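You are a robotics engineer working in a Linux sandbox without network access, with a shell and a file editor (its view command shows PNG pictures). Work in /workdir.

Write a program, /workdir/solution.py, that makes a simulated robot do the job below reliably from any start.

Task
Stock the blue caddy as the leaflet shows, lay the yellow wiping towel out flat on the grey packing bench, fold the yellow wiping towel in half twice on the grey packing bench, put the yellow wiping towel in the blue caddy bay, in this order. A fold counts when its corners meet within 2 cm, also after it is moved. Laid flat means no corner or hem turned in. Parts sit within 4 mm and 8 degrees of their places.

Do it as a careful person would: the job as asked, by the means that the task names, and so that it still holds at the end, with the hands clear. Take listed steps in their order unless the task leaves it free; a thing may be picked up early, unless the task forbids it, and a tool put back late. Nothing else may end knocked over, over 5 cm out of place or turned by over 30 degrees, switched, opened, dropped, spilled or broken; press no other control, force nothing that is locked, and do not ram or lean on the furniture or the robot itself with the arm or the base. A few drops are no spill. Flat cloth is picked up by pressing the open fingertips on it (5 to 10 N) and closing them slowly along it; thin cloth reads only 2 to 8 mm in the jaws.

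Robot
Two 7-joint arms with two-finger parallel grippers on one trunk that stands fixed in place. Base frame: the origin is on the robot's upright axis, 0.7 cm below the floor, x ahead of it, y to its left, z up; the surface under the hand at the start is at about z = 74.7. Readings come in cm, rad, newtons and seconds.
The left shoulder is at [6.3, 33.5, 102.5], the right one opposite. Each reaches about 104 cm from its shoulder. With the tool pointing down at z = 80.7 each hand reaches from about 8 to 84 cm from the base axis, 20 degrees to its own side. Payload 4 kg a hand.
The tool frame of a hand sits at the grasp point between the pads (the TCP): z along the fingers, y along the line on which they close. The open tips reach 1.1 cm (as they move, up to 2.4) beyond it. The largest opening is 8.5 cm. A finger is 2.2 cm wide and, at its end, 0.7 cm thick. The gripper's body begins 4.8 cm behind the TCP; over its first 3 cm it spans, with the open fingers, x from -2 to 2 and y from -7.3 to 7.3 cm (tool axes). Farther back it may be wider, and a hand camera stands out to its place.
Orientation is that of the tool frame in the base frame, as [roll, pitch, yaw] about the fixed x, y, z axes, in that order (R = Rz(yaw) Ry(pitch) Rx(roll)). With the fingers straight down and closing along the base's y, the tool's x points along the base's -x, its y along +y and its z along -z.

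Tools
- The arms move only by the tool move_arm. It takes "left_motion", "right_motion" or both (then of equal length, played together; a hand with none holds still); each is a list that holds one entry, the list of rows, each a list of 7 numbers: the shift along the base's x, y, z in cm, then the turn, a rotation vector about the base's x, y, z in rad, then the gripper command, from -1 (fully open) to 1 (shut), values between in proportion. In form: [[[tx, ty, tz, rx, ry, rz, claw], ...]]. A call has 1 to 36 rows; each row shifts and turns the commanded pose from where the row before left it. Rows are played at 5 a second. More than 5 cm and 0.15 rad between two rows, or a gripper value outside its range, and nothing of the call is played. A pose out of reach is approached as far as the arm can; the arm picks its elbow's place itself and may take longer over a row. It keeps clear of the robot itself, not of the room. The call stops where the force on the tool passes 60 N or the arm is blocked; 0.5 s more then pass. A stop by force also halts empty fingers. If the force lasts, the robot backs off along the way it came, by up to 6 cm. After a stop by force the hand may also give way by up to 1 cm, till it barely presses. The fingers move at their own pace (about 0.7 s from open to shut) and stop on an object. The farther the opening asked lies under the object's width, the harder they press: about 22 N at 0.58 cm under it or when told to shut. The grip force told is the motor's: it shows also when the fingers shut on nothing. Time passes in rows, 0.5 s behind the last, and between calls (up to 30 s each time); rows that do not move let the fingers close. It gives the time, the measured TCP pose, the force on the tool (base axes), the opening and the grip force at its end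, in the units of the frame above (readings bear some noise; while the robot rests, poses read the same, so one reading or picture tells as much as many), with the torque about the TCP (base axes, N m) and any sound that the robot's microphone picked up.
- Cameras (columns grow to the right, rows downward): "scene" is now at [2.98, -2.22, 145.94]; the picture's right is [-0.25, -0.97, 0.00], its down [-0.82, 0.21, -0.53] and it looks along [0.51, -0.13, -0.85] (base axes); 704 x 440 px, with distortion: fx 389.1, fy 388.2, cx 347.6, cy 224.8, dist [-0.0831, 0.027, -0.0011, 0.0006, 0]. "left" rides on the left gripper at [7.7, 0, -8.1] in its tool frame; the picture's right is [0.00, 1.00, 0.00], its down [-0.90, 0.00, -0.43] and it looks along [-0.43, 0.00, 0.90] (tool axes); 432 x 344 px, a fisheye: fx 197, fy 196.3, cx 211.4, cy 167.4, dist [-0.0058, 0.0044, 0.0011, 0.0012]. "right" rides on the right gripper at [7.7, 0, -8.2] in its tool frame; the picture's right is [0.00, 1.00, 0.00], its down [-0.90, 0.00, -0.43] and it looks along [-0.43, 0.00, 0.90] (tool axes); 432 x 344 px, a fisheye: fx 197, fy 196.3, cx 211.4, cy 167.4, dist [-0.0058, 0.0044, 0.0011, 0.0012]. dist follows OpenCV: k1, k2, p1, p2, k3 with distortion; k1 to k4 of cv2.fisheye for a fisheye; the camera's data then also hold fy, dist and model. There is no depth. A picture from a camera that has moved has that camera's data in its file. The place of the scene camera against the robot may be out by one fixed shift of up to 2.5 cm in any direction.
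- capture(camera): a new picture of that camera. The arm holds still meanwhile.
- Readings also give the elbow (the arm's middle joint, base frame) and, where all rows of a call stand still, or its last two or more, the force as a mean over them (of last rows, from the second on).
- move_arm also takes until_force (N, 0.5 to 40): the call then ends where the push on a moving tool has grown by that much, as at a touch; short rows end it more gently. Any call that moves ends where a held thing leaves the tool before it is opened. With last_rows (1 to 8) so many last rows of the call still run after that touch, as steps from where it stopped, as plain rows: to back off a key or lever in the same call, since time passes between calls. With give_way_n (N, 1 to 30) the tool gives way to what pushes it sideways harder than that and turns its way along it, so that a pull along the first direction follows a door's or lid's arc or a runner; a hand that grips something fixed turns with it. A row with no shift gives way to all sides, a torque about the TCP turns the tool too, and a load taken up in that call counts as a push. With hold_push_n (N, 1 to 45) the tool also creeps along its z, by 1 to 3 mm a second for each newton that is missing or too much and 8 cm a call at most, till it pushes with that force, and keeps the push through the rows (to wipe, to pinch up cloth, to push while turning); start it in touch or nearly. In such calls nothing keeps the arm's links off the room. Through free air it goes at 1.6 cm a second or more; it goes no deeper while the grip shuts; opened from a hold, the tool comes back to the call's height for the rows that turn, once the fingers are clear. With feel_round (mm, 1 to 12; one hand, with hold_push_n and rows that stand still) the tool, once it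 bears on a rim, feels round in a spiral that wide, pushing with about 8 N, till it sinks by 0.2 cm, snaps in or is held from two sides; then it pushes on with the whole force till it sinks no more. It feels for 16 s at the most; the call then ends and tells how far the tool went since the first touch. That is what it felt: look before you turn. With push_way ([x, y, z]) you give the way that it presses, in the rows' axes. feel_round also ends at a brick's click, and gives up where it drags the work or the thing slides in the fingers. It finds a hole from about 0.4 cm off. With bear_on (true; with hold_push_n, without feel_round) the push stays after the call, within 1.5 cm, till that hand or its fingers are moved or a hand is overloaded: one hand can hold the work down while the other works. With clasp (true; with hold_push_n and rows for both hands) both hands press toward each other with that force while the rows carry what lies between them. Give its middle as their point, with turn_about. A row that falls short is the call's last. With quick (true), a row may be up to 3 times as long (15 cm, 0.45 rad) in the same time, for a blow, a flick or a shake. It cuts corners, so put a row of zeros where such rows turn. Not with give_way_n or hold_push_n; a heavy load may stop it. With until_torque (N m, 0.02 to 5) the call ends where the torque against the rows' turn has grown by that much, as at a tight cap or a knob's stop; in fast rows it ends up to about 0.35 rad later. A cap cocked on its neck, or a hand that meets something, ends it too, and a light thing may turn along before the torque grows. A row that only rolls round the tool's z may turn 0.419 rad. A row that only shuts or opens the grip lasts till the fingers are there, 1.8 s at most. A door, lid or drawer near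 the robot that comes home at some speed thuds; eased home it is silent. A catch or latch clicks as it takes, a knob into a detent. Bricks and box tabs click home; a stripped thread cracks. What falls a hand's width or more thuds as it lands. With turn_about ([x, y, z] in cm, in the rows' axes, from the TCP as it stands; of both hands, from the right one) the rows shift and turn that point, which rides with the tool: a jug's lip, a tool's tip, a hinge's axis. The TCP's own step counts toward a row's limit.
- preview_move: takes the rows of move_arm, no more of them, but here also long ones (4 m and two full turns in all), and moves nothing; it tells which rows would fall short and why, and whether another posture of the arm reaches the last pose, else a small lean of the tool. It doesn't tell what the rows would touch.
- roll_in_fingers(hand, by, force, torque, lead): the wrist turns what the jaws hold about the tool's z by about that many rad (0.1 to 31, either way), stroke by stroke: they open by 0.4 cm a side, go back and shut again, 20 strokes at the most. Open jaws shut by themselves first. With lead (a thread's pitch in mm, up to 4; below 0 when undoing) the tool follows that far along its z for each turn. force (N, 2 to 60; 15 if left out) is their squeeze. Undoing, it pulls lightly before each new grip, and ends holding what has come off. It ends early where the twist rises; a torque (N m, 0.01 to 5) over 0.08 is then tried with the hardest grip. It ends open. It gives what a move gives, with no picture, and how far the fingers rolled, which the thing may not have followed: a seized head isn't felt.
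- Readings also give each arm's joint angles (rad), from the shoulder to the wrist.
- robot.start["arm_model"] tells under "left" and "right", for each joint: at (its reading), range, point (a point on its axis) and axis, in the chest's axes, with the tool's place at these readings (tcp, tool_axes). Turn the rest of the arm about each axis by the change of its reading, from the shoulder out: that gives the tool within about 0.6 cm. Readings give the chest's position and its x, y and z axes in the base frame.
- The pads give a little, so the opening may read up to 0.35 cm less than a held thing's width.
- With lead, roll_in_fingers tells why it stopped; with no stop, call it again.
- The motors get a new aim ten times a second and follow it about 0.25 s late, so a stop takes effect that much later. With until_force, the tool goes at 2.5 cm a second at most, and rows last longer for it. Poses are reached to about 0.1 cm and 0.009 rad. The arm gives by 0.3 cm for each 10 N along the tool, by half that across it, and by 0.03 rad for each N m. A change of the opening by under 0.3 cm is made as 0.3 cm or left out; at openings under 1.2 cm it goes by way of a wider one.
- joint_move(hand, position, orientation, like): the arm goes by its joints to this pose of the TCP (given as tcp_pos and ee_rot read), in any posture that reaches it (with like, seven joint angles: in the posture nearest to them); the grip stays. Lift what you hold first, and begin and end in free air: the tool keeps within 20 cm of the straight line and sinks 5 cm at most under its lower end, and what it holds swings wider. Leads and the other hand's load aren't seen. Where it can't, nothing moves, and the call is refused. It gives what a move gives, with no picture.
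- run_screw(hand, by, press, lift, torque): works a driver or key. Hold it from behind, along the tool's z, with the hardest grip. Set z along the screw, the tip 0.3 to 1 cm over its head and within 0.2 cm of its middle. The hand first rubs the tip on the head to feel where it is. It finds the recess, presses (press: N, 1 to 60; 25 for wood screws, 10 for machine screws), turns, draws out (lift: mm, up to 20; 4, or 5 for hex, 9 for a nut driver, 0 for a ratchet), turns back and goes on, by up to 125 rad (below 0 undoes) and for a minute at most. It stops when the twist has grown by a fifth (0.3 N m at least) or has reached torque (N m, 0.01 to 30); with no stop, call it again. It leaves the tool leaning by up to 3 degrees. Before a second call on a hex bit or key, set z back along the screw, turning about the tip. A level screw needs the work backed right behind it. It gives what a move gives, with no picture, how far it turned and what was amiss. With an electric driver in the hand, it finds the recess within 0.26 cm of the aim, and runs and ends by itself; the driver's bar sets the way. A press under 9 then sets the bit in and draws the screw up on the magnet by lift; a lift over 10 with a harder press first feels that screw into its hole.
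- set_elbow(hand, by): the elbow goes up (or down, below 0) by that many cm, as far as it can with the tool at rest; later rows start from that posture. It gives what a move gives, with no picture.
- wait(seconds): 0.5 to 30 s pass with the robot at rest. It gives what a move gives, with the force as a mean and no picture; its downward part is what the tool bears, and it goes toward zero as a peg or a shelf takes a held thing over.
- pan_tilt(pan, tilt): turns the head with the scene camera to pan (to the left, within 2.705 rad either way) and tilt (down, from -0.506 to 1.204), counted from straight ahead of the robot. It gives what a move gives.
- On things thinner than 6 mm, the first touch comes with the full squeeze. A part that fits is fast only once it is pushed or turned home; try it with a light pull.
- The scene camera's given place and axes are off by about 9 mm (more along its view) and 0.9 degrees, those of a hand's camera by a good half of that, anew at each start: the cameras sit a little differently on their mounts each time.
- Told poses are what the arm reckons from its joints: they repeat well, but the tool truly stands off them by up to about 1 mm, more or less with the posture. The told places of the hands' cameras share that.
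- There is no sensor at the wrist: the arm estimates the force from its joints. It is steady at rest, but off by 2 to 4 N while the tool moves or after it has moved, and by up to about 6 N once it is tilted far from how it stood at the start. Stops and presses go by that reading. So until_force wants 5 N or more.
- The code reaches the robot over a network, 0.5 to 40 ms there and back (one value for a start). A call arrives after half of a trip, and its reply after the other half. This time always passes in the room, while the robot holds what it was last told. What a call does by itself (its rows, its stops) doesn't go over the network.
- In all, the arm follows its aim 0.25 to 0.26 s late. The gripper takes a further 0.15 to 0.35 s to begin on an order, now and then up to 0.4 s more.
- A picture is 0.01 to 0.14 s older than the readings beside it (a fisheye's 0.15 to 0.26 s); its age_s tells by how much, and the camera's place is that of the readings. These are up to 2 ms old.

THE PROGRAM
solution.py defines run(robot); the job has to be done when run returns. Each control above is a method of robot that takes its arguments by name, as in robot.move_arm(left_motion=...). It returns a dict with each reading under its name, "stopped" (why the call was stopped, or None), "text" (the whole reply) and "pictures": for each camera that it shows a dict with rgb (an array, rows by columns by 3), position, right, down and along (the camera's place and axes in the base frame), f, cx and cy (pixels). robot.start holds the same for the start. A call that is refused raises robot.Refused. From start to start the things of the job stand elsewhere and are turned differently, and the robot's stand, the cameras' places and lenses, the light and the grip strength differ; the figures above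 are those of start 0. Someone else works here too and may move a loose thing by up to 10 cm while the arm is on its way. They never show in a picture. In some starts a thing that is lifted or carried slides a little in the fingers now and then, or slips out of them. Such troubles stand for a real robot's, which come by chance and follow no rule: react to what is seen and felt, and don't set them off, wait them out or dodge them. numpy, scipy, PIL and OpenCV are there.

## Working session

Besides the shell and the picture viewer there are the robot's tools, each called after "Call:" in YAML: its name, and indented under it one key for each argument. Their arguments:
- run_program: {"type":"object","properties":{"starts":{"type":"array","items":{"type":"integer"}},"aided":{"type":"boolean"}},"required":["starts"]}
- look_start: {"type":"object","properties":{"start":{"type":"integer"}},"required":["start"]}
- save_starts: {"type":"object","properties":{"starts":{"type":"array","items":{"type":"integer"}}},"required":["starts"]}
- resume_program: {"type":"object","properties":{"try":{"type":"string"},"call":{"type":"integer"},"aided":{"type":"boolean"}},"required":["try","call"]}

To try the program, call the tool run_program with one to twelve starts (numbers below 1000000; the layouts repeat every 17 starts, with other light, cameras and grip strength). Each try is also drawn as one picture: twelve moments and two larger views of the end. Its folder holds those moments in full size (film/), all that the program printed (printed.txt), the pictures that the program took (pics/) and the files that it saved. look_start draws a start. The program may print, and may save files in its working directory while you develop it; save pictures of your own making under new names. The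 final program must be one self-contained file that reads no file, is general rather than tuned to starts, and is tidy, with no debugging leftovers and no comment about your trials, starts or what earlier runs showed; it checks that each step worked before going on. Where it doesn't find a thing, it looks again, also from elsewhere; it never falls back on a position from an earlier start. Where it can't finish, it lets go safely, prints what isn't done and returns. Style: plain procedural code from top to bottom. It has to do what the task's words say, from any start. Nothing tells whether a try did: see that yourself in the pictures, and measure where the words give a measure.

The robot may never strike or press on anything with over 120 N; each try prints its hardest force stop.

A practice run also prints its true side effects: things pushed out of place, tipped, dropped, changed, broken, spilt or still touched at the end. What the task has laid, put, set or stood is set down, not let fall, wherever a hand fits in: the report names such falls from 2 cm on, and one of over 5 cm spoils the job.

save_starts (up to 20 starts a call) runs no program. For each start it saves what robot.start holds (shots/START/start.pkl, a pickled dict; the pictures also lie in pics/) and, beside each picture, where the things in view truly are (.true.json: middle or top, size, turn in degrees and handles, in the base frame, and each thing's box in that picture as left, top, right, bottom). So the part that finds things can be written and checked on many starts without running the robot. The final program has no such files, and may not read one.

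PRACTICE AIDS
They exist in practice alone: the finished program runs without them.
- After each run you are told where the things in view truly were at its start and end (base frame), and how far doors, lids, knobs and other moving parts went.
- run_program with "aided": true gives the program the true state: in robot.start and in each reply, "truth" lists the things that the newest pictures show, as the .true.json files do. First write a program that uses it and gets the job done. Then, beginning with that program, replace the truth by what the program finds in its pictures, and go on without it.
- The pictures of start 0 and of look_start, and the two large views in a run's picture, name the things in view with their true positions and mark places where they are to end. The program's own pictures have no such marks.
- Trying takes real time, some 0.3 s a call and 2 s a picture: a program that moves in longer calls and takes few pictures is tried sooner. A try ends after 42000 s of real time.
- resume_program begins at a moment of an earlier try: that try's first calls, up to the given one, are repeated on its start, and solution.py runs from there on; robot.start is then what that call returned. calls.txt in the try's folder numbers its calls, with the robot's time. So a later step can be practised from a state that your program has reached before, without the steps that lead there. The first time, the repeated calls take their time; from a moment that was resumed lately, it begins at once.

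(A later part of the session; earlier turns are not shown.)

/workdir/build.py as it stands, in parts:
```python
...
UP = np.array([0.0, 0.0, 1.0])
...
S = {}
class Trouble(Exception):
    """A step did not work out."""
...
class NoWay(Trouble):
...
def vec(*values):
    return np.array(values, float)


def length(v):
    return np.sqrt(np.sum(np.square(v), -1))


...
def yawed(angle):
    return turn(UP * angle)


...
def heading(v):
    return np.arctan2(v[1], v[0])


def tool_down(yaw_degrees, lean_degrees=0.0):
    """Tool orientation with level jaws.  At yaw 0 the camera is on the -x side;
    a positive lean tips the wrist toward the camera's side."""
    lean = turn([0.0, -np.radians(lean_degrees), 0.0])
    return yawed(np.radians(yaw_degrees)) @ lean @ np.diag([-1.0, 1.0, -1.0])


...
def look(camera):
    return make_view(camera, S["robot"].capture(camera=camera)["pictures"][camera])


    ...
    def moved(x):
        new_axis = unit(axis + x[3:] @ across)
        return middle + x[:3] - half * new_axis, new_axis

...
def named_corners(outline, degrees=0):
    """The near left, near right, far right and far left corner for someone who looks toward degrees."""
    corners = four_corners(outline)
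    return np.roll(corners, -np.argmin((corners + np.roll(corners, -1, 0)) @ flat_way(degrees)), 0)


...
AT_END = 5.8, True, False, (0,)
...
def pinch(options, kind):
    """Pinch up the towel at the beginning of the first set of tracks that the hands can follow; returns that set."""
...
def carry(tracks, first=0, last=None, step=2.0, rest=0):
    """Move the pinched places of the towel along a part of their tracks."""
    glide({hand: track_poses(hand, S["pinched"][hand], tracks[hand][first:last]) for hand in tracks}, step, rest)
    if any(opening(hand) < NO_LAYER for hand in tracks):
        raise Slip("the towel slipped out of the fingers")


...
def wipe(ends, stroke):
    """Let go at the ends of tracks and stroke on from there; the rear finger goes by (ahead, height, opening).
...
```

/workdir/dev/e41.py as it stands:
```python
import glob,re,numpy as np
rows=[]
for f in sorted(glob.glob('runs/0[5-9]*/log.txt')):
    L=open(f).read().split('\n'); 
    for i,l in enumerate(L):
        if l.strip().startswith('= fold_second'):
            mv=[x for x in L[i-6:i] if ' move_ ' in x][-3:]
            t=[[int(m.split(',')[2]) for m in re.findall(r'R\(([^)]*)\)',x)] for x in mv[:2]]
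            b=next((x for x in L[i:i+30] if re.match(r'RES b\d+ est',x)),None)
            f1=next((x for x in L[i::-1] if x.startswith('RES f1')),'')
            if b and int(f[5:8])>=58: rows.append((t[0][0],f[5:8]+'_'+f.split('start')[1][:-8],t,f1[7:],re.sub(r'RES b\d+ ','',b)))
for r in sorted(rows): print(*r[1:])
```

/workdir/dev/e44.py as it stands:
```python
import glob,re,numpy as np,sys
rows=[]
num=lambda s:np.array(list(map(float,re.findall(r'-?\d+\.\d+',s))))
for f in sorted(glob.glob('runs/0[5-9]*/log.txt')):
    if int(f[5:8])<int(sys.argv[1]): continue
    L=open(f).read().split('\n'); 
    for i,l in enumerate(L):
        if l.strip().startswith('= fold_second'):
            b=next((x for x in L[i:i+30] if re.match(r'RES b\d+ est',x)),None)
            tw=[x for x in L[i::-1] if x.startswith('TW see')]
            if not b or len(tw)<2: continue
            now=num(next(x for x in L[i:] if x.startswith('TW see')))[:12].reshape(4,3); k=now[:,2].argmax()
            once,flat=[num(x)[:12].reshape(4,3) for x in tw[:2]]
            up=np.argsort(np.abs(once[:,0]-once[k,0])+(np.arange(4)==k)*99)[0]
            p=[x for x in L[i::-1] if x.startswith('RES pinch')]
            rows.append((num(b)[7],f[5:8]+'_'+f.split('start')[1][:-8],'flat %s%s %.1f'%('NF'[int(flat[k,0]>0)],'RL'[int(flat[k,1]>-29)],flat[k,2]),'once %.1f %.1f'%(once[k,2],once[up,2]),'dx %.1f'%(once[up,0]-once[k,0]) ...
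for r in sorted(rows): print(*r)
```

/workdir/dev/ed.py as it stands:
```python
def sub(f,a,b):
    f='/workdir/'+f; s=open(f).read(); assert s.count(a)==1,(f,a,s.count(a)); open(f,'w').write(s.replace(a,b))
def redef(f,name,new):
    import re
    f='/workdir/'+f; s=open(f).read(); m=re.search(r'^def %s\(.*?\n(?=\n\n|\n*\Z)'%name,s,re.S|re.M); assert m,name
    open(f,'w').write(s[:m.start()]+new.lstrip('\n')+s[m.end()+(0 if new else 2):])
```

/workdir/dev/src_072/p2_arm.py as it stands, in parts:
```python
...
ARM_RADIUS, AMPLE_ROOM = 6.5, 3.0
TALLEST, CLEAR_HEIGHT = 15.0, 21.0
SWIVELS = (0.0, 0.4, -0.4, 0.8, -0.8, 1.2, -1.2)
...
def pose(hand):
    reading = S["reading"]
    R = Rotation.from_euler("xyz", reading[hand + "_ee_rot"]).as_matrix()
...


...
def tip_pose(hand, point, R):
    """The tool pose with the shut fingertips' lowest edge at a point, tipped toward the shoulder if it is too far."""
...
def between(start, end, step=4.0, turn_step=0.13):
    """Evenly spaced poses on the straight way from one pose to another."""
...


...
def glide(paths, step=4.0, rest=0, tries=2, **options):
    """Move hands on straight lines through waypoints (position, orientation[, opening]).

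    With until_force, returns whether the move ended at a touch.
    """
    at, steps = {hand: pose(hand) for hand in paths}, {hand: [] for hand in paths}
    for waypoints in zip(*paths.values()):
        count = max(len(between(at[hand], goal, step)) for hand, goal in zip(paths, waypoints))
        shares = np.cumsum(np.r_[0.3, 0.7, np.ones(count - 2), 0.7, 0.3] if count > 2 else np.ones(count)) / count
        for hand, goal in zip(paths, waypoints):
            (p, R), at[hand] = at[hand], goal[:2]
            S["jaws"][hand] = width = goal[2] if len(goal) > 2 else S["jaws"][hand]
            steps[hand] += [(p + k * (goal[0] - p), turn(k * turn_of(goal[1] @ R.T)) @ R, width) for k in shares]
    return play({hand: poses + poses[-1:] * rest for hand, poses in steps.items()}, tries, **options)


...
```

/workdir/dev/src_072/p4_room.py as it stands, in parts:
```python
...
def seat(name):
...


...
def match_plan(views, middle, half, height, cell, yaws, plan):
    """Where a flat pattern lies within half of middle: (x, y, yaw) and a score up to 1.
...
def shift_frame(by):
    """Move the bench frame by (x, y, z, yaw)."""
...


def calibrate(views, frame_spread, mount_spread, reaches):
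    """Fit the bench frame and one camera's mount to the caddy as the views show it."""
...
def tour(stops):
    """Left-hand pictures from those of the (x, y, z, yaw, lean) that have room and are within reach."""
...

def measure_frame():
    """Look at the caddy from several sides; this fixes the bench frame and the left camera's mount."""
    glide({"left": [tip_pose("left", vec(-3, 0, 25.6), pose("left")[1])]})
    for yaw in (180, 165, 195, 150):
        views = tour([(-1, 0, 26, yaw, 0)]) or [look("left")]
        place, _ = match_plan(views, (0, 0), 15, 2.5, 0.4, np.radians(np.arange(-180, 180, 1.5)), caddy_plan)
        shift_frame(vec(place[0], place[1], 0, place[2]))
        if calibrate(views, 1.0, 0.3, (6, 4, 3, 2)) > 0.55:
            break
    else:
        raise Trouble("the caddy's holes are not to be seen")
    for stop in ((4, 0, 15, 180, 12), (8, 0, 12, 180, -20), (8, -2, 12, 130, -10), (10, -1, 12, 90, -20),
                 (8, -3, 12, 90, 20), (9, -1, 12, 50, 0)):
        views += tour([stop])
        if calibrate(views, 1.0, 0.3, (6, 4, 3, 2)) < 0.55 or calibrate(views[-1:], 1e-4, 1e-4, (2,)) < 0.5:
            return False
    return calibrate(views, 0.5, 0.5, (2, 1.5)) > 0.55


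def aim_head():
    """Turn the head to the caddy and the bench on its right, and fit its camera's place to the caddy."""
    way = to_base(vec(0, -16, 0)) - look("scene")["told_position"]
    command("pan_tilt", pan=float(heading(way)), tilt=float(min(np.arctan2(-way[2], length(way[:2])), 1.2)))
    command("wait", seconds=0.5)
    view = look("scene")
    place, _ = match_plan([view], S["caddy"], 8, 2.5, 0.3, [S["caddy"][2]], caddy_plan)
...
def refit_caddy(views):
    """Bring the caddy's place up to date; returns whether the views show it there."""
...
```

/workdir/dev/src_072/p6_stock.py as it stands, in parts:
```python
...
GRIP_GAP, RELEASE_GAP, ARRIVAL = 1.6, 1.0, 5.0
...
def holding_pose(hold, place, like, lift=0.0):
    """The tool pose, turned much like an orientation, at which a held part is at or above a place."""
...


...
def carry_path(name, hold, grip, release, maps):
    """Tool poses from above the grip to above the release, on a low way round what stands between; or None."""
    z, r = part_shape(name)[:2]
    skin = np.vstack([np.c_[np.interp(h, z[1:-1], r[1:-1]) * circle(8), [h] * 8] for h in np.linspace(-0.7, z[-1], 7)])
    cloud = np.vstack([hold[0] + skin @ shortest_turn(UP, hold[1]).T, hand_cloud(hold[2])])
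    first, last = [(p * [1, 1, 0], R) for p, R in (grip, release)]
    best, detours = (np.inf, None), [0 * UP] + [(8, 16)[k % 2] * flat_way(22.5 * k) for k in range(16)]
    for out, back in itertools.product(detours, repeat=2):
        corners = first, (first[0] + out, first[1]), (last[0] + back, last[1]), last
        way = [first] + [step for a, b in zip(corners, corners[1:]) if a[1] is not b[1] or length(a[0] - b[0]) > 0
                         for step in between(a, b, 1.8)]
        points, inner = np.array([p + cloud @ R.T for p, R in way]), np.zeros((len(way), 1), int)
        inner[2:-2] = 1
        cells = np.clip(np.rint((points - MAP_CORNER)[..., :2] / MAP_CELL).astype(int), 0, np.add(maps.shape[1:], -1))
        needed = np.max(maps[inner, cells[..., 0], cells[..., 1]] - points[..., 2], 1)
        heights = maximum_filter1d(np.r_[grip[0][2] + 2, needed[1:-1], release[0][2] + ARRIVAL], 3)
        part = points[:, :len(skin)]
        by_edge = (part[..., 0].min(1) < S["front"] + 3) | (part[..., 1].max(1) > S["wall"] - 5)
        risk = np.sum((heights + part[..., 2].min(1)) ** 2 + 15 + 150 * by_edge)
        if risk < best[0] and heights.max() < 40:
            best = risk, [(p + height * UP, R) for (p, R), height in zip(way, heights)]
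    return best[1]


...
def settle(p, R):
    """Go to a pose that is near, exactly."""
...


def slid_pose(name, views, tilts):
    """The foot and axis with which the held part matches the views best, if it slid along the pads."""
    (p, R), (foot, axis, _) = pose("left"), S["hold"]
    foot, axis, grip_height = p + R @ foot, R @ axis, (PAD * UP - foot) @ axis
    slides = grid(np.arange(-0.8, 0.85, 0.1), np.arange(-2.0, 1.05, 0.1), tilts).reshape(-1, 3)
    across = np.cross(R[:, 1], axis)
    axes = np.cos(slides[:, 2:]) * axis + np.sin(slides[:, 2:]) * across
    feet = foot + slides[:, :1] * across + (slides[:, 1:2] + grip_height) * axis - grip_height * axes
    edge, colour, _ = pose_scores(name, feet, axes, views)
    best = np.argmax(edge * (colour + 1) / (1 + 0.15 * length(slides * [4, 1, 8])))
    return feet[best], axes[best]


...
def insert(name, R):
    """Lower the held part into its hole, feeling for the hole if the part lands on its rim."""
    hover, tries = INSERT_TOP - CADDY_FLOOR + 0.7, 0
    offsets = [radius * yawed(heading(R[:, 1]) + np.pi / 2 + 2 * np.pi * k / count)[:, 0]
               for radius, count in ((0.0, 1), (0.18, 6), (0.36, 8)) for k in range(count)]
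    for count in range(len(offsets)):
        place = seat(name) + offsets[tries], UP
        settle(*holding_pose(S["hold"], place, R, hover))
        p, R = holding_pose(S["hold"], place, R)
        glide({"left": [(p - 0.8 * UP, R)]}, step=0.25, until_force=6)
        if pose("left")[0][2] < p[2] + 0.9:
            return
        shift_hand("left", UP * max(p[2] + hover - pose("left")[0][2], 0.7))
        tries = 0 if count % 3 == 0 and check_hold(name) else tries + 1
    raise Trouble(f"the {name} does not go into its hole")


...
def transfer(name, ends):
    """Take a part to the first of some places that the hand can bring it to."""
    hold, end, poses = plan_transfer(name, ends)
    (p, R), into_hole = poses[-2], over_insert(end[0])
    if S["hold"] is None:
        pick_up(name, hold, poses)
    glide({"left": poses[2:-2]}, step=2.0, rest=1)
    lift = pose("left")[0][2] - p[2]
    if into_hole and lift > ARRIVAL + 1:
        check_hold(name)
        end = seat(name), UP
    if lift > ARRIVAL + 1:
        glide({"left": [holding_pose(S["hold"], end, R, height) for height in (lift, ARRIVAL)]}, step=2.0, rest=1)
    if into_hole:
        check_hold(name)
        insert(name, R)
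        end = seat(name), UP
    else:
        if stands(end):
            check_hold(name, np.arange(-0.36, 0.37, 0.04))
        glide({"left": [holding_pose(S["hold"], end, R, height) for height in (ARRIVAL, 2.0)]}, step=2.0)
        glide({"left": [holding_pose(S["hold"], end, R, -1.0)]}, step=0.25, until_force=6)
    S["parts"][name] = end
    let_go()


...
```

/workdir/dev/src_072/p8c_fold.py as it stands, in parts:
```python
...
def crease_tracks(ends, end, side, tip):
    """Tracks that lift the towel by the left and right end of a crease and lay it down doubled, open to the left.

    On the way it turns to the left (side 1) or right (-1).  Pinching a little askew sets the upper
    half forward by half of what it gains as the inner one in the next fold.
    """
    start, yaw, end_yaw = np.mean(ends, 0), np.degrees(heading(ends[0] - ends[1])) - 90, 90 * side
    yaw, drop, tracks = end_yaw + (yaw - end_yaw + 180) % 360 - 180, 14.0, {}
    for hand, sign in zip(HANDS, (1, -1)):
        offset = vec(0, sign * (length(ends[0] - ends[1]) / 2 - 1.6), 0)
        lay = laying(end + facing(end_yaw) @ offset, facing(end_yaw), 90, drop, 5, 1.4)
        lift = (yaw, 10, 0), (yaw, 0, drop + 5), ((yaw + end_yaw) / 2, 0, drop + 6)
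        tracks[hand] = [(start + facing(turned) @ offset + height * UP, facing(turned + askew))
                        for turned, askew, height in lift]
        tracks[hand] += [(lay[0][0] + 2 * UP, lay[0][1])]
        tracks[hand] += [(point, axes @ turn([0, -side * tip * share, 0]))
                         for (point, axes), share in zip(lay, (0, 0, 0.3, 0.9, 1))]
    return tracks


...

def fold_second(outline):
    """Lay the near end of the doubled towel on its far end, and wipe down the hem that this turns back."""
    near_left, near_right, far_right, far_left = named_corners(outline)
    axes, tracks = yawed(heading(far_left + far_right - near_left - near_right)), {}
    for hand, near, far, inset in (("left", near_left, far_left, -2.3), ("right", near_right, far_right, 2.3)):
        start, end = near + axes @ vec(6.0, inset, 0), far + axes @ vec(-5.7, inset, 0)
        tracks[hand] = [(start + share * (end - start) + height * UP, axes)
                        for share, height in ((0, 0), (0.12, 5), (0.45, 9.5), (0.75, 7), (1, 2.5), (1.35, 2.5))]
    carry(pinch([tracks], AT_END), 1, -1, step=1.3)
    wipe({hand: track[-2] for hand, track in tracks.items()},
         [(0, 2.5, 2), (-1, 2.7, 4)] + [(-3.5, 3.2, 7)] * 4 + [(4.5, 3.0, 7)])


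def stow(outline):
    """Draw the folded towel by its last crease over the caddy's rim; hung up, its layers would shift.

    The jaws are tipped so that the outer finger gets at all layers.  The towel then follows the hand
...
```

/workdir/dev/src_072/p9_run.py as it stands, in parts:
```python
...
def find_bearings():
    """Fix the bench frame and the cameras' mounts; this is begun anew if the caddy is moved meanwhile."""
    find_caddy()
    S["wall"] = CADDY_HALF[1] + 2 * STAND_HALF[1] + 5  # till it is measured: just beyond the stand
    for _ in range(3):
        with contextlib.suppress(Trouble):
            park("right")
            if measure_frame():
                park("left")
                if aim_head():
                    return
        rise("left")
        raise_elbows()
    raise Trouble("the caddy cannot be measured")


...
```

```bash
cd /workdir && python3 dev/e41.py | awk '{print}' | cut -c1-150 | tail -32; grep -n -B3 -A14 "cannot be reached there" runs/072_start166/log.txt | cut -c1-170 | head -40
```

```text
063_146 [[0, -29], [0, -47]] far (0.8 0.2) near (0.8 0.7) est2.6 x(0.9 1.6 -0.8) y(0.3 -0.5 -0.1) z(2.9) GAP 2.4
063_147 [[0, 0], [0, 5]] far (0.5 0.7) near (0.5 0.5) est1.8 x(0.4 1.1 -0.5) y(0.6 0.9 0.3) z(2.2) GAP 1.7
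063_148 [[0, 0], [0, 20]] far (0.6 0.6) near (0.3 0.3) est1.9 x(0.7 1.3 -0.3) y(0.7 1.4 0.7) z(2.2) GAP 1.9
063_150 [[0, 0], [0, -7]] far (0.4 0.8) near (0.2 0.2) est1.8 x(0.3 0.8 -0.7) y(0.9 0.7 0.5) z(2.2) GAP 1.6
068_163 [[0, -33], [0, -51]] far (-0.1 0.8) near (0.1 0.4) est1.5 x(0.0 0.7 -0.4) y(1.0 0.8 0.6) z(2.2) GAP 1.2
068_164 [[0, 0], [0, 7]] far (0.5 0.9) near (0.3 0.5) est1.7 x(0.4 0.8 -0.4) y(0.9 1.3 0.3) z(2.3) GAP 1.5
068_165 [[0, 0], [0, -5]] far (0.2 0.6) near (0.4 0.2) est1.4 x(0.2 0.5 -0.8) y(0.6 0.3 -0.2) z(2.1) GAP 1.4
068_165 [[0, 0], [0, -5]] far (1.0 0.3) near (0.6 0.5) est1.7 x(0.8 0.8 -0.6) y(0.4 -0.1 -0.2) z(2.2) GAP 1.6
068_167 [[0, 0], [0, -8]] far (0.1 0.3) near (0.2 0.3) est1.5 x(0.2 0.6 -0.6) y(0.2 0.1 -0.2) z(2.1) GAP 1.3
072_169 [[0, 0], [0, 0]] far (0.1 1.2) near (0.1 0.5) est1.5 x(0.0 0.3 -1.0) y(1.3 1.1 1.1) z(2.0) GAP 1.5
072_170 [[0, 0], [0, 0]] far (0.3 0.5) near (0.4 0.4) est4.9 x(0.4 0.9 -6.9) y(0.4 0.6 -0.3) z(3.5) GAP 7.8
072_170 [[0, 0], [2, 0]] far (1.0 0.3) near (0.7 1.0) est1.7 x(0.9 0.6 -0.8) y(0.4 0.7 0.1) z(3.4) GAP 1.7
072_172 [[0, 0], [2, 0]] far (0.4 0.6) near (0.3 0.5) est1.1 x(0.3 0.9 -0.1) y(0.7 1.6 1.4) z(2.1) GAP 1.8
072_173 [[0, 0], [2, 0]] far (0.6 0.4) near (0.5 0.5) est1.6 x(0.5 0.7 -1.2) y(0.4 1.2 0.6) z(3.5) GAP 1.9
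072_174 [[0, 0], [2, 0]] far (0.3 0.6) near (0.3 0.6) est2.7 x(0.5 0.7 -1.0) y(0.7 0.8 0.1) z(3.6) GAP 1.8
072_175 [[0, 9], [2, 27]] far (0.3 0.5) near (0.5 0.8) est0.7 x(0.4 0.9 -1.6) y(0.6 0.3 -1.0) z(4.0) GAP 2.8
072_176 [[0, 0], [0, -5]] far (0.3 0.6) near (0.3 0.3) est1.7 x(0.3 1.0 -0.4) y(0.6 0.9 0.7) z(2.1) GAP 1.5
072_177 [[0, 0], [0, 0]] far (0.4 0.6) near (0.5 0.5) est2.2 x(0.3 1.0 -1.0) y(0.6 1.0 0.1) z(3.1) GAP 2.1
072_177 [[0, 0], [0, 0]] far (0.8 1.0) near (0.6 0.6) est2.7 x(0.7 1.2 -1.4) y(1.1 1.2 0.0) z(3.9) GAP 2.9
068_168 [[4, 0], [16, 0]] far (0.4 0.6) near (0.6 0.8) est1.6 x(0.4 1.4 0.0) y(0.7 0.5 -0.2) z(2.3) GAP 1.6
061_134 [[6, 0], [16, 0]] far (0.6 0.6) near (0.7 1.0) est2.0 x(0.7 0.8 -1.3) y(0.6 1.1 0.3) z(3.6) GAP 2.2
069_149 [[26, 0], [45, 0]] far (0.5 0.5) near (0.6 0.7) est2.7 x(0.5 2.1 0.7) y(0.5 -0.7 -1.7) z(2.0) GAP 2.2
069_47 [[26, 0], [45, 0]] far (0.5 0.2) near (0.3 0.9) est2.3 x(0.3 0.8 -1.2) y(0.2 0.8 -0.8) z(3.6) GAP 2.6
072_115 [[26, 0], [44, 0]] far (0.6 0.3) near (0.7 0.7) est1.5 x(0.6 1.8 0.2) y(0.3 0.5 -0.1) z(2.0) GAP 1.9
069_47 [[27, 0], [44, 0]] far (0.5 0.6) near (0.4 0.6) est2.0 x(0.5 0.9 -1.1) y(0.6 1.1 0.1) z(2.3) GAP 2.1
070_30 [[27, 0], [44, 0]] far (0.6 0.2) near (0.4 0.4) est1.4 x(0.5 0.9 -0.6) y(0.3 0.3 -0.2) z(2.1) GAP 1.6
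069_149 [[28, 0], [47, 0]] far (1.1 0.6) near (1.0 1.5) est1.5 x(1.1 2.3 0.5) y(0.6 1.0 1.2) z(1.7) GAP 2.5
069_30 [[28, 0], [46, 0]] far (0.6 0.2) near (0.4 0.4) est2.1 x(0.5 2.0 -0.4) y(0.3 -0.1 -0.4) z(3.4) GAP 2.5
069_64 [[28, 0], [47, 0]] far (0.7 0.9) near (1.0 1.8) est2.1 x(0.9 1.8 -0.1) y(0.8 1.5 0.3) z(2.1) GAP 2.3
072_115 [[28, 0], [46, 0]] far (0.6 0.9) near (0.7 0.9) est2.2 x(0.6 1.3 -0.4) y(0.9 1.5 0.1) z(2.1) GAP 2.2
072_166 [[28, 0], [45, 0]] far (1.0 0.5) near (0.8 1.4) est1.9 x(1.0 1.8 0.0) y(0.5 0.7 0.0) z(2.1) GAP 1.9
072_166 [[29, 0], [47, 0]] far (0.5 1.2) near (0.6 0.9) est2.4 x(0.5 5.9 3.8) y(1.2 -4.9 -6.6) z(1.0) GAP 8.4
389-QUAD 290.35 (-8.4 -29.9) (11.0 -38.9) (13.2 -27.3) (-6.4 -17.9)
390-TIPS 18(13 -27 -126°) 19(9 -38 86°) 24(-6 -33 37°) 29(-1 -18 -91°) 36(7 -19 -129°) 37(3 -19 -29°) 38(-9 -21 -33°)
391->> spread at call 263
392:!! TROUBLE in spread the towel cannot be reached there
393->> trail at call 263
394-= plan_pinch -> {right:R(90,8,0)} [0.8s]
395-#264 move_ t542 r [ 1.36 -42.45 33.96] R(-157,-0,0) F [2 1 0] w 4.44 q3 -0.04 ey -54.59 
396-#265 move_ t546 r [ 10.22 -28.23 16.5 ] R(-82,8,-0) F [0 1 1] w 4.44 q3 -0.27 ey -44.53 
397-#266 pic 78 right
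398-#267 move_ t548 r [ 10.15 -28.25 5.53] R(-81,8,0) F [0 0 1] w 4.44 q3 -0.24 ey -42.69 
399-#268 move_ t551 r [ 10.16 -28.26 3.27] R(-81,8,-0) F [0 0 3] w 4.48 q3 -0.23 ey -42.23 {until_force:6}
400-#269 move_ t554 r [ 9.51 -28.27 3.29] R(-81,8,-0) F [0 0 8] w 2.90 q3 -0.23 ey -42.29 {hold_push_n:8}
401-#270 move_ t556 r [ 8.89 -28.44 3.41] R(-81,8,0) F [2 0 7] w 1.40 q3 -0.23 ey -42.35 {hold_push_n:8}
402-#271 move_ t559 r [ 7.97 -28.62 3.42] R(-81,8,0) F [ 2 -1 9] w 0.49 q3 -0.22 ey -42.24 {hold_push_n:8}
403-#272 move_ t560 r [ 7.98 -28.63 3.41] R(-81,8,0) F [ 2 -2 9] w 0.49 q3 -0.22 ey -42.24 
404-RES pinch r 0.49
405-#273 move_ t568 r [ 14.74 -18.96 44.78] R(-224,4,-25) F [ 0 -1 -2] w 0.38 q3 0.18 ey -44.66 
406-#274 move_ t569 r [ 14.74 -18.96 44.77] R(-224,4,-25) F [ 0 -1 -2] w 0.38 q3 0.18 ey -44.66 
--
435-TW see 82 (-15.5 -23.6 4.1) (-10.5 -25.4 1.8) (-0.1 -39.5 0.4) (-8.0 -52.8 3.3) open 0.32 top 5.1 
436-QUAD 318.06 (-19.0 -22.2) (-11.3 -55.6) (-3.5 -25.5) (-2.7 -29.6)
437-TIPS 6(-16 -23 -73°) 9(-8 -55 121°) 12(-1 -40 -177°) 14(-12 -55 45°) 17(-15 -50 30°) 19(-7 -34 -68°) 27(-10 -26 -148°)
438:PRINT towel: the towel cannot be reached there; looking again
439-#296 move_ t636 r [-14.64 -51.16 8.08] R(-190,8,0) F [0 2 1] w 5.00 q3 0.13 ey -53.81 
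440-#297 move_ t638 r [-14.33 -51.25 19.51] R(-190,8,-0) F [0 1 0] w 5.00 q3 0.17 ey -57.04 
441-#298 move_ t638 r [-14.37 -51.26 20.98] R(-190,8,-0) F [1 2 2] w 5.00 q3 0.17 ey -57.38 
442-#299 move_ t641 r [ 1.39 -42.41 34.01] R(-157,0,0) F [-1 -1 0] w 5.00 q3 0.07 ey -53.73 
443-#300 move_ t642 l [-6.56 9.88 30.18] R(-209,-11,-9) F [0 0 2] w 3.95 q3 1.10 ey -5.24 
444-#301 move_ t642 r [ 1.41 -42.51 33.94] R(-157,0,0) F [ 0 -1 1] w 5.00 q3 0.07 ey -53.72 
445-#302 move_ t646 l [-14.17 -26.91 24.94] R(-190,-15,-0) F [ 0 -2 0] w 3.95 q3 1.26 ey -28.72 
446-#303 pic 83 left
447-#304 move_ t649 l [-6.43 9.88 30.12] R(-209,-8,-7) F [ 0 -1 1] w 3.95 q3 1.06 ey -2.95 
448-#305 pic 84 scene
449-= caddy True [-0.13 -0.08 0. ]
450-TW see 84 (-15.5 -23.5 4.0) (-10.5 -25.4 1.9) (-0.1 -39.6 0.4) (-8.1 -52.9 3.2) open 0.33 top 5.1 
451-QUAD 340.91 (-18.6 -21.9) (-16.9 -56.1) (-0.9 -38.1) (-2.6 -21.2)
452-TIPS 3(-16 -55 59°) 5(-8 -55 123°) 6(-16 -23 -73°) 11(-1 -40 -177°) 19(-7 -34 -77°) 28(-10 -26 -145°)
--
766-QUAD 307.10 (-19.7 -32.2) (8.5 -34.6) (14.1 -17.9) (-15.4 -14.5)
767-TIPS 28(-18 -32 31°) 30(6 -35 78°) 30(9 -17 -110°) 35(10 -32 152°) 40(12 -26 146°) 40(13 -22 -162°) 44(-2 -19 -50°)
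```

```bash
cd /workdir && diff dev/src_068/p8a_handle.py src/p8a_handle.py | grep -A8 -B2 -i "abs(R\[2, 1\])" | head -20; python3 dev/e44.py 58 | awk '{printf "%s ", $0; if (NR%2==0) printf "\n"; else printf " | "}'; grep -n -B12 -A6 "TROUBLE in stow" runs/072_start166/log.txt | cut -c1-170 | head -40
```

```text
38c38
<         if abs(R[2, 1]) > 0.03 or np.any(beyond(np.abs(x) - kind[0] / 2, np.abs(y) - PAD) < 1.5):
---
>         if abs(track[0][1][:, 2] @ R[:, 1]) > 0.03 or np.any(beyond(np.abs(x) - kind[0] / 2, np.abs(y) - PAD) < 1.5):
88c88,89
<             start, way = vec(*places[hand][:2], p[2]), one_sided * R @ S["pinched"][hand][0]
---
>             way = one_sided * R @ S["pinched"][hand][0]
>             start = vec(*places[hand][:2], p[2] - (first - before) / 2 * way[2])
177a179,187
--
>     """
211c225
<             paths[hand].append((p + 0.75 * abs(R[2, 1]) * UP, R, width))
---
>             paths[hand].append((p + 2.0 * abs(R[2, 1]) * UP, R, width))
1.0 072_166 flat NR 0.4 once 0.6 1.1 dx 0.6 w 1.29 0.84  | 1.7 069_149 flat NL 0.2 once 0.6 0.2 dx -0.9 w 0.75 0.88 
2.0 060_119 flat NR 0.6 once 0.3 1.2 dx 0.3 w 1.07 0.84  | 2.0 061_128 flat NR 0.3 once 0.3 1.1 dx 0.3 w 0.88 0.91 
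2.0 063_141 flat NR 0.4 once 0.4 1.2 dx 0.0 w 0.96 0.84  | 2.0 069_149 flat NR 0.5 once 0.2 0.8 dx 0.7 w 0.88 0.96 
2.0 072_115 flat NR 0.3 once 0.5 1.6 dx 0.7 w 1.16 1.04  | 2.0 072_169 flat NR 0.3 once 0.3 1.3 dx 0.1 w 1.11 1.19 
2.1 060_116 flat NR 0.4 once 0.4 1.6 dx 0.3 w 1.08 0.92  | 2.1 060_117 flat NR 0.4 once 0.6 1.6 dx 0.1 w 1.11 1.05 
2.1 060_127 flat NR 0.3 once 0.3 1.3 dx 0.3 w 1.33 1.08  | 2.1 061_130 flat NR 0.5 once 0.3 1.2 dx 0.6 w 1.33 1.29 
2.1 061_132 flat NR 0.3 once 0.3 0.9 dx 0.4 w 1.04 1.19  | 2.1 061_133 flat NR 0.3 once 0.5 0.9 dx 0.3 w 0.99 1.11 
2.1 063_141 flat NR 0.4 once 0.6 0.9 dx 0.7 w 1.08 0.84  | 2.1 063_144 flat NR 0.7 once 0.3 0.8 dx 0.3 w 1.37 1.4 
2.1 068_165 flat NR 0.4 once 0.4 0.9 dx 0.4 w 0.84 0.8  | 2.1 068_167 flat NR 0.3 once 0.3 0.8 dx 0.2 w 0.87 0.84 
2.1 069_64 flat NR 0.3 once 0.3 0.5 dx 1.0 w 0.8 1.11  | 2.1 072_115 flat NR 0.4 once 0.3 0.6 dx 0.7 w 0.83 0.88 
2.1 072_166 flat NR 0.4 once 0.6 0.9 dx 0.8 w 0.91 1.29  | 2.1 072_172 flat NR 0.3 once 0.3 0.9 dx 0.3 w 1.13 0.87 
2.1 072_176 flat NR 0.5 once 0.4 0.9 dx 0.3 w 1.01 1.08  | 2.2 058_104 flat NR 0.5 once 0.5 1.0 dx 0.4 w 0.93 0.88 
2.2 058_112 flat NR 0.4 once 0.4 1.0 dx 0.1 w 1.01 1.25  | 2.2 060_125 flat NR 0.7 once 0.3 0.9 dx 0.3 w 1.19 1.05 
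2.2 063_138 flat NR 0.4 once 0.4 1.1 dx 0.8 w 0.81 0.81  | 2.2 063_140 flat NR 0.4 once 0.3 0.8 dx 0.1 w 0.96 0.93 
2.2 063_142 flat NR 0.6 once 0.3 0.8 dx 0.1 w 1.04 0.95  | 2.2 063_147 flat NR 0.4 once 0.4 1.1 dx 0.6 w 1.29 0.87 
2.2 063_148 flat NR 0.6 once 0.4 1.2 dx 0.3 w 1.2 1.32  | 2.2 063_150 flat NR 0.8 once 0.4 0.9 dx 0.3 w 0.76 1.0 
2.2 068_163 flat NR 0.5 once 0.3 0.8 dx 0.2 w 1.29 1.33  | 2.2 068_165 flat NR 0.4 once 0.9 1.2 dx 0.6 w 0.84 1.04 
2.3 058_106 flat NR 0.5 once 0.3 0.9 dx 0.1 w 1.08 1.36  | 2.3 058_112 flat NR 0.4 once 0.4 1.0 dx 0.5 w 1.13 1.25 
2.3 060_121 flat NR 0.9 once 0.4 0.8 dx 0.4 w 1.21 1.28  | 2.3 060_123 flat NR 0.6 once 0.4 0.9 dx 0.3 w 0.85 1.07 
2.3 060_126 flat NR 0.5 once 0.3 1.0 dx 0.5 w 1.36 0.96  | 2.3 061_129 flat NR 1.1 once 0.2 0.8 dx 0.3 w 1.2 0.96 
2.3 063_146 flat NR 0.6 once 0.4 1.4 dx 0.2 w 1.08 1.2  | 2.3 068_164 flat NR 0.4 once 0.4 0.8 dx 0.3 w 1.19 0.96 
2.3 068_168 flat NR 0.8 once 0.5 1.1 dx 0.6 w 0.97 0.92  | 2.3 069_47 flat NR 1.0 once 0.4 1.2 dx 0.4 w 1.25 0.84 
2.5 060_117 flat NR 0.4 once 0.4 0.8 dx 0.4 w 1.41 0.87  | 2.5 061_135 flat NR 0.5 once 0.5 0.7 dx 1.1 w 0.8 0.76 
2.7 061_136 flat NR 0.4 once 0.2 0.5 dx 0.7 w 0.87 0.64  | 2.8 061_137 flat NR 0.3 once 0.3 0.8 dx 1.4 w 0.77 0.77 
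2.9 060_122 flat NR 0.4 once 0.4 1.4 dx 0.7 w 1.01 0.9  | 2.9 061_139 flat NR 0.4 once 0.4 1.2 dx 0.8 w 0.82 0.86 
2.9 063_146 flat NR 0.4 once 0.4 0.8 dx 0.8 w 0.96 0.88  | 3.0 060_118 flat NR 0.4 once 0.4 1.0 dx 0.7 w 0.92 0.88 
3.1 063_146 flat NR 0.7 once 0.4 1.2 dx 0.7 w 1.08 1.04  | 3.1 072_177 flat NR 0.4 once 0.4 0.9 dx 0.5 w 0.93 0.87 
3.4 069_30 flat NR 0.4 once 0.6 1.5 dx 0.4 w 1.24 1.12  | 3.4 072_170 flat NR 0.6 once 0.3 0.6 dx 0.7 w 1.16 1.04 
3.5 072_170 flat NR 0.3 once 0.3 0.7 dx 0.4 w 1.21 1.16  | 3.5 072_173 flat NR 0.3 once 0.3 1.0 dx 0.5 w 1.2 1.04 
3.6 061_134 flat NR 0.6 once 0.3 0.9 dx 0.7 w 0.86 0.79  | 3.6 063_144 flat NR 0.9 once 0.3 0.9 dx 0.4 w 1.04 1.15 
3.6 069_47 flat NR 0.4 once 0.7 1.1 dx 0.3 w 1.16 0.93  | 3.6 072_174 flat NR 0.5 once 0.5 0.9 dx 0.3 w 0.96 0.84 
3.7 060_118 flat NR 0.8 once 0.4 0.9 dx 0.2 w 0.97 1.12  | 3.7 061_135 flat NR 0.5 once 0.5 1.6 dx 0.7 w 0.97 0.84 
3.8 063_143 flat NR 1.3 once 0.4 1.9 dx 0.8 w 0.88 1.0  | 3.8 063_145 flat NR 0.3 once 0.4 1.0 dx 0.1 w 1.33 1.2 
3.9 072_177 flat NR 0.7 once 0.3 1.2 dx 0.6 w 0.84 0.87  | 4.0 072_175 flat NR 0.8 once 0.4 1.0 dx 0.5 w 0.96 0.87 
4.9 061_133 flat NR 0.3 once 0.3 0.4 dx 1.0 w 0.99 0.99  | 
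```

```bash
cd /workdir && grep -nE "^(>>|PRINT|RES [bBfn]|!!|= plan_pinch)" runs/072_start166/log.txt | cut -c1-150 | sed -n '/fold_first/,$p' | head -40; n=$(grep -n ">> stow" runs/072_start166/log.txt | head -1 | cut -d: -f1); sed -n "$((n-12)),$((n+22))p" runs/072_start166/log.txt | cut -c1-150
```

```text
611:>> fold_first at call 429
612:= plan_pinch -> {left:R(-90,-8,0) right:R(-90,-0,0)} [1.1s]
639:RES f1 far (1.0 0.5) near (0.8 1.4)
640:>> fold_second at call 450
641:= plan_pinch -> {left:R(-90,8,0) right:R(90,8,0)} [1.0s]
673:RES b104 est1.9 x(1.0 1.8 0.0) y(0.5 0.7 0.0) z(2.1) GAP 1.9
674:= plan_pinch -> {left:R(-65,-48,0)} [0.1s]
676:= plan_pinch -> {right:R(90,-0,0)} [0.0s]
677:= plan_pinch -> {right:R(90,-0,0)} [0.0s]
703:RES b107 est1.6 x(1.0 1.9 0.3) y(0.5 0.7 0.2) z(2.0) GAP 2.1
704:>> stow at call 497
705:= plan_pinch -> {left:R(-90,16,0)} [0.3s]
706:= plan_pinch -> {left:R(-90,16,0)} [0.3s]
737:RES B111 est6.1 x(0.3 0.5 -1.5) y(0.8 1.2 1.0) z(2.5) GAP 2.1
738:PRINT towel: it does not lie evenly folded in the bay; beginning anew
739:>> unfold at call 521
740:>> turn_over at call 521
741:= plan_pinch -> {left:R(90,-8,0)} [0.1s]
768:>> spread at call 540
769:!! TROUBLE in spread the towel cannot be reached there
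770:>> trail at call 540
771:= plan_pinch -> {right:R(-90,-8,0)} [0.7s]
792:= plan_pinch -> {left:R(-78,-40,0)} [0.1s]
814:= plan_pinch -> {left:R(-90,-40,0) right:R(-90,-8,0)} [0.2s]
845:>> spread at call 596
846:= plan_pinch -> {right:R(90,-8,0) left:R(90,-0,0)} [0.5s]
880:>> fold_first at call 624
881:= plan_pinch -> {left:R(-90,-8,0) right:R(-90,-0,0)} [1.0s]
908:RES f1 far (0.5 1.2) near (0.6 0.9)
909:>> fold_second at call 645
910:= plan_pinch -> {left:R(-90,8,0) right:R(90,8,0)} [0.9s]
942:RES b131 est2.4 x(0.5 5.9 3.8) y(1.2 -4.9 -6.6) z(1.0) GAP 8.4
943:PRINT towel: its second fold is not even; beginning anew
944:>> unfold at call 670
945:>> turn_over at call 670
946:= plan_pinch -> None [0.1s]
947:= plan_pinch -> None [9.7s]
948:= plan_pinch -> {left:R(90,-0,0)} [0.1s]
974:>> spread at call 688
975:= plan_pinch -> {left:R(-78,-40,0) right:R(90,-0,0)} [9.7s]
#491 pic 105 left
#492 joint t1199 l [-6.58 9.92 30.12] R(-209,-11,-9) F [0 0 0] w 8.47 q3 1.12 ey -5.54 
#493 pic 106 scene
= caddy True [-0.02 0.1 0. ]
TW see 106 (15.8 -20.9 2.0) (17.4 -20.4 2.1) (16.4 -20.6 0.8) (15.4 -21.1 0.4) open 0.27 top 3.5 GAP 2.1
QUAD 281.49 (-0.1 -21.6) (1.8 -37.8) (19.0 -37.4) (17.8 -21.0)
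#494 move_ t1200 l [-6.57 9.91 30.07] R(-209,-11,-9) F [0 0 0] w 8.47 q3 1.12 ey -5.61 
#495 move_ t1204 l [ 13.13 -24.21 10.75] R(-140,-22,35) F [-1 -1 1] w 8.47 q3 1.08 ey -20.65 
#496 pic 107 left
#497 move_ t1206 l [ 13.16 -24.1 21.06] R(-140,-22,35) F [ 0 0 -1] w 8.47 q3 1.16 ey -17.93 
CLOSE 107 lag 1.59
RES b107 est1.6 x(1.0 1.9 0.3) y(0.5 0.7 0.2) z(2.0) GAP 2.1
>> stow at call 497
= plan_pinch -> {left:R(-90,16,0)} [0.3s]
= plan_pinch -> {left:R(-90,16,0)} [0.3s]
#498 move_ t1208 l [ 13.16 -24.11 20.98] R(-140,-22,35) F [ 0 0 -1] w 5.81 q3 1.16 ey -17.93 
#499 joint t1211 l [ 0.65 -28.96 17.32] R(-83,18,17) F [-1 -1 1] w 5.81 q3 1.10 ey -20.89 
#500 pic 108 left
#501 move_ t1213 l [ 0.86 -29.05 6.17] R(-83,16,13) F [-1 0 2] w 5.81 q3 1.08 ey -20.85 
#502 move_ t1217 l [ 0.91 -29.1 2.96] R(-83,16,13) F [-2 0 2] w 5.81 q3 1.05 ey -21.19 {until_force:6}
#503 move_ t1219 l [ 1.57 -29.14 3.07] R(-84,16,13) F [-5 0 7] w 4.41 q3 1.05 ey -20.08 {hold_push_n:8}
#504 move_ t1222 l [ 2.39 -29.01 3.18] R(-83,16,13) F [-3 1 8] w 2.83 q3 1.05 ey -18.91 {hold_push_n:8}
#505 move_ t1225 l [ 2.97 -28.91 3.59] R(-84,16,13) F [-5 1 8] w 1.65 q3 1.05 ey -17.19 {hold_push_n:8}
#506 move_ t1228 l [ 3.69 -28.57 3.99] R(-84,16,13) F [-2 1 8] w 1.05 q3 1.06 ey -13.73 {hold_push_n:8}
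#507 move_ t1229 l [ 3.71 -28.56 3.98] R(-83,16,13) F [-3 1 7] w 1.05 q3 1.07 ey -13.23 
RES pinch l 1.05
#508 move_ t1238 l [-12.5 -22.44 4.11] R(-142,14,2) F [-2 0 4] w 0.91 q3 0.85 ey -19.29 
#509 move_ t1245 l [-5.62 0.12 5.76] R(-166,-9,-33) F [-2 -3 0] w 0.88 q3 1.18 ey -20.55 
#510 move_ t1248 l [-5.43 7.11 4.69] R(-179,-1,-3) F [ 2 -2 6] w 0.88 q3 0.87 ey -5.78 
#511 move_ t1253 l [-5.66 6.74 7.68] R(-179,-0,-2) F [-1 -1 1] w 3.39 q3 0.86 ey -5.19 
#512 move_ t1254 l [-5.63 6.9 19.57] R(-179,-6,-0) F [-1 -2 -2] w 3.39 q3 0.88 ey -4.61 
= stow -> None [1.0s]
#513 move_ t1255 r [ 1.39 -42.44 34.03] R(-157,0,0) F [ 0 1 -1] w 8.01 q3 0.26 ey -52.25 
#514 move_ t1257 l [-18.71 2.12 24.99] R(-190,-15,-0) F [ 0 -1 1] w 3.39 q3 0.93 ey -11.85 
#515 pic 109 left
```

```bash
cd /workdir && python3 - <<'E'
exec(open('/workdir/dev/ed.py').read())
redef('src/p4_room.py','measure_frame','''def measure_frame():
    """Look at the caddy from several sides; this fixes the bench frame and the left camera's mount.

    One picture that does not agree with the others is left out; more mean that the caddy has been moved.
    """
    reaches, yaws, left_out = (12, 8, 5, 3, 2), np.radians(np.arange(-45, 46, 1.5)), []
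    glide({"left": [tip_pose("left", vec(-3, 0, 25.6), pose("left")[1])]})
    for yaw in (180, 165, 195, 150):
        views = tour([(-1, 0, 26, yaw, 0)]) or [look("left")]
        matches = [match_plan(views, (0, 0), 15, height, 0.4, yaws, caddy_plan) for height in (2.5, 4.5)]
        place, _ = max(matches, key=lambda match: match[1])
        shift_frame(vec(place[0], place[1], 0, place[2]))
        if calibrate(views, 1.0, 0.3, reaches) > 0.55:
            break
    else:
        raise Trouble("the caddy's holes are not to be seen")
    for stop in ((4, 0, 15, 180, 12), (8, 0, 12, 180, -20), (8, -2, 12, 130, -10), (10, -1, 12, 90, -20),
                 (8, -3, 12, 90, 20), (9, -1, 12, 50, 0)):
        for view in tour([stop]):
            calibrate(views + [view], 1.0, 0.3, reaches)
            (views if calibrate([view], 1e-4, 1e-4, (2,)) > 0.5 else left_out).append(view)
        if len(left_out) > 1:
            return False
    return calibrate(views, 0.5, 0.5, (3, 2, 1.5)) > 0.55
''')
sub('src/p9_run.py','if aim_head():','if refit_caddy([look("left")]) and aim_head():')
sub('src/p2_arm.py','''        count = max(len(between(at[hand], goal, step)) for hand, goal in zip(paths, waypoints))
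''','''        count = max(len(between(at[hand], goal, step)) for hand, goal in zip(paths, waypoints))
        if S["hold"] is not None and "left" in paths:
            count = max(count, int((at["left"][0] - waypoints[0][0])[2] / GENTLE_DESCENT) + 1)
''')
sub('src/p2_arm.py','TALLEST, CLEAR_HEIGHT = 15.0, 21.0','TALLEST, CLEAR_HEIGHT, GENTLE_DESCENT = 15.0, 21.0, 0.7')
sub('src/p2_arm.py','''    With until_force, returns whether the move ended at a touch.
    """''','''    A held part is lowered gently.  With until_force, returns whether the move ended at a touch.
    """''')
sub('src/p6_stock.py','''        part = points[:, :len(skin)]
''','''        if S["hold"] is not None:  # after trouble, the part may hang lower than is known
            heights = np.maximum.accumulate(heights)
        part = points[:, :len(skin)]
''')
sub('src/p6_stock.py','''    best = np.argmax(edge * (colour + 1) / (1 + 0.15 * length(slides * [4, 1, 8])))
''','''    unlikely = length(slides * [4, 1, 8]) + 2 * np.maximum(slides[:, 1], 0)
    best = np.argmax(edge * (colour + 1) / (1 + 0.15 * unlikely))
''')
sub('src/p6_stock.py','''        place = seat(name) + offsets[tries], UP
        settle(*holding_pose(S["hold"], place, R, hover))
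        p, R = holding_pose(S["hold"], place, R)
''','''        p, R = holding_pose(S["hold"], (seat(name) + offsets[tries], UP), R)
        settle(vec(p[0], p[1], max(pose("left")[0][2], p[2] + hover)), R)
''')
sub('src/p6_stock.py','''        glide({"left": [holding_pose(S["hold"], end, R, height) for height in (ARRIVAL, 2.0)]}, step=2.0)
        glide({"left": [holding_pose(S["hold"], end, R, -1.0)]}, step=0.25, until_force=6)
''','''        glide({"left": [holding_pose(S["hold"], end, R, ARRIVAL)]}, step=2.0)
        glide({"left": [holding_pose(S["hold"], end, R, -1.0)]}, step=0.25, until_force=6)
''')
sub('src/p8c_fold.py','lift = (yaw, 10, 0),','lift = (yaw, 7, 0),')
sub('src/p8c_fold.py','half forward by half of what it gains','half forward by some of what it gains')
redef('src/p8c_fold.py','fold_second','''def fold_second(outline):
    """Lay the near end of the doubled towel on its far end, and wipe down the hem that this turns back.

    Fingers that point ahead lay the cloth farther, so they stop earlier.
    """
    near_left, near_right, far_right, far_left = named_corners(outline)
    axes, tracks = yawed(heading(far_left + far_right - near_left - near_right)), {}
    for hand, near, far, inset in (("left", near_left, far_left, -2.3), ("right", near_right, far_right, 2.3)):
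        start, end = near + axes @ vec(6.0, inset, 0), far + axes @ vec(-5.85, inset - 0.3, 0)
        end -= 0.8 * tip_pose(hand, end, tool_down(90))[1][0, 2] * axes[:, 0]
        tracks[hand] = [(start + share * (end - start) + height * UP, axes)
                        for share, height in ((0, 0), (0.12, 5), (0.45, 9.5), (0.75, 7), (1, 2.5), (1.35, 2.5))]
    carry(pinch([tracks], AT_END), 1, -1, step=1.3)
    wipe({hand: track[-2] for hand, track in tracks.items()},
         [(0, 2.5, 2), (-1, 2.7, 4)] + [(-3.5, 3.2, 7)] * 4 + [(4.5, 3.0, 7)])
''')
E
python3 dev/cl.py 072_start166:111,107 072_start175:91,95 072_start173:99 072_start174:99
```

```text
(no output)
```

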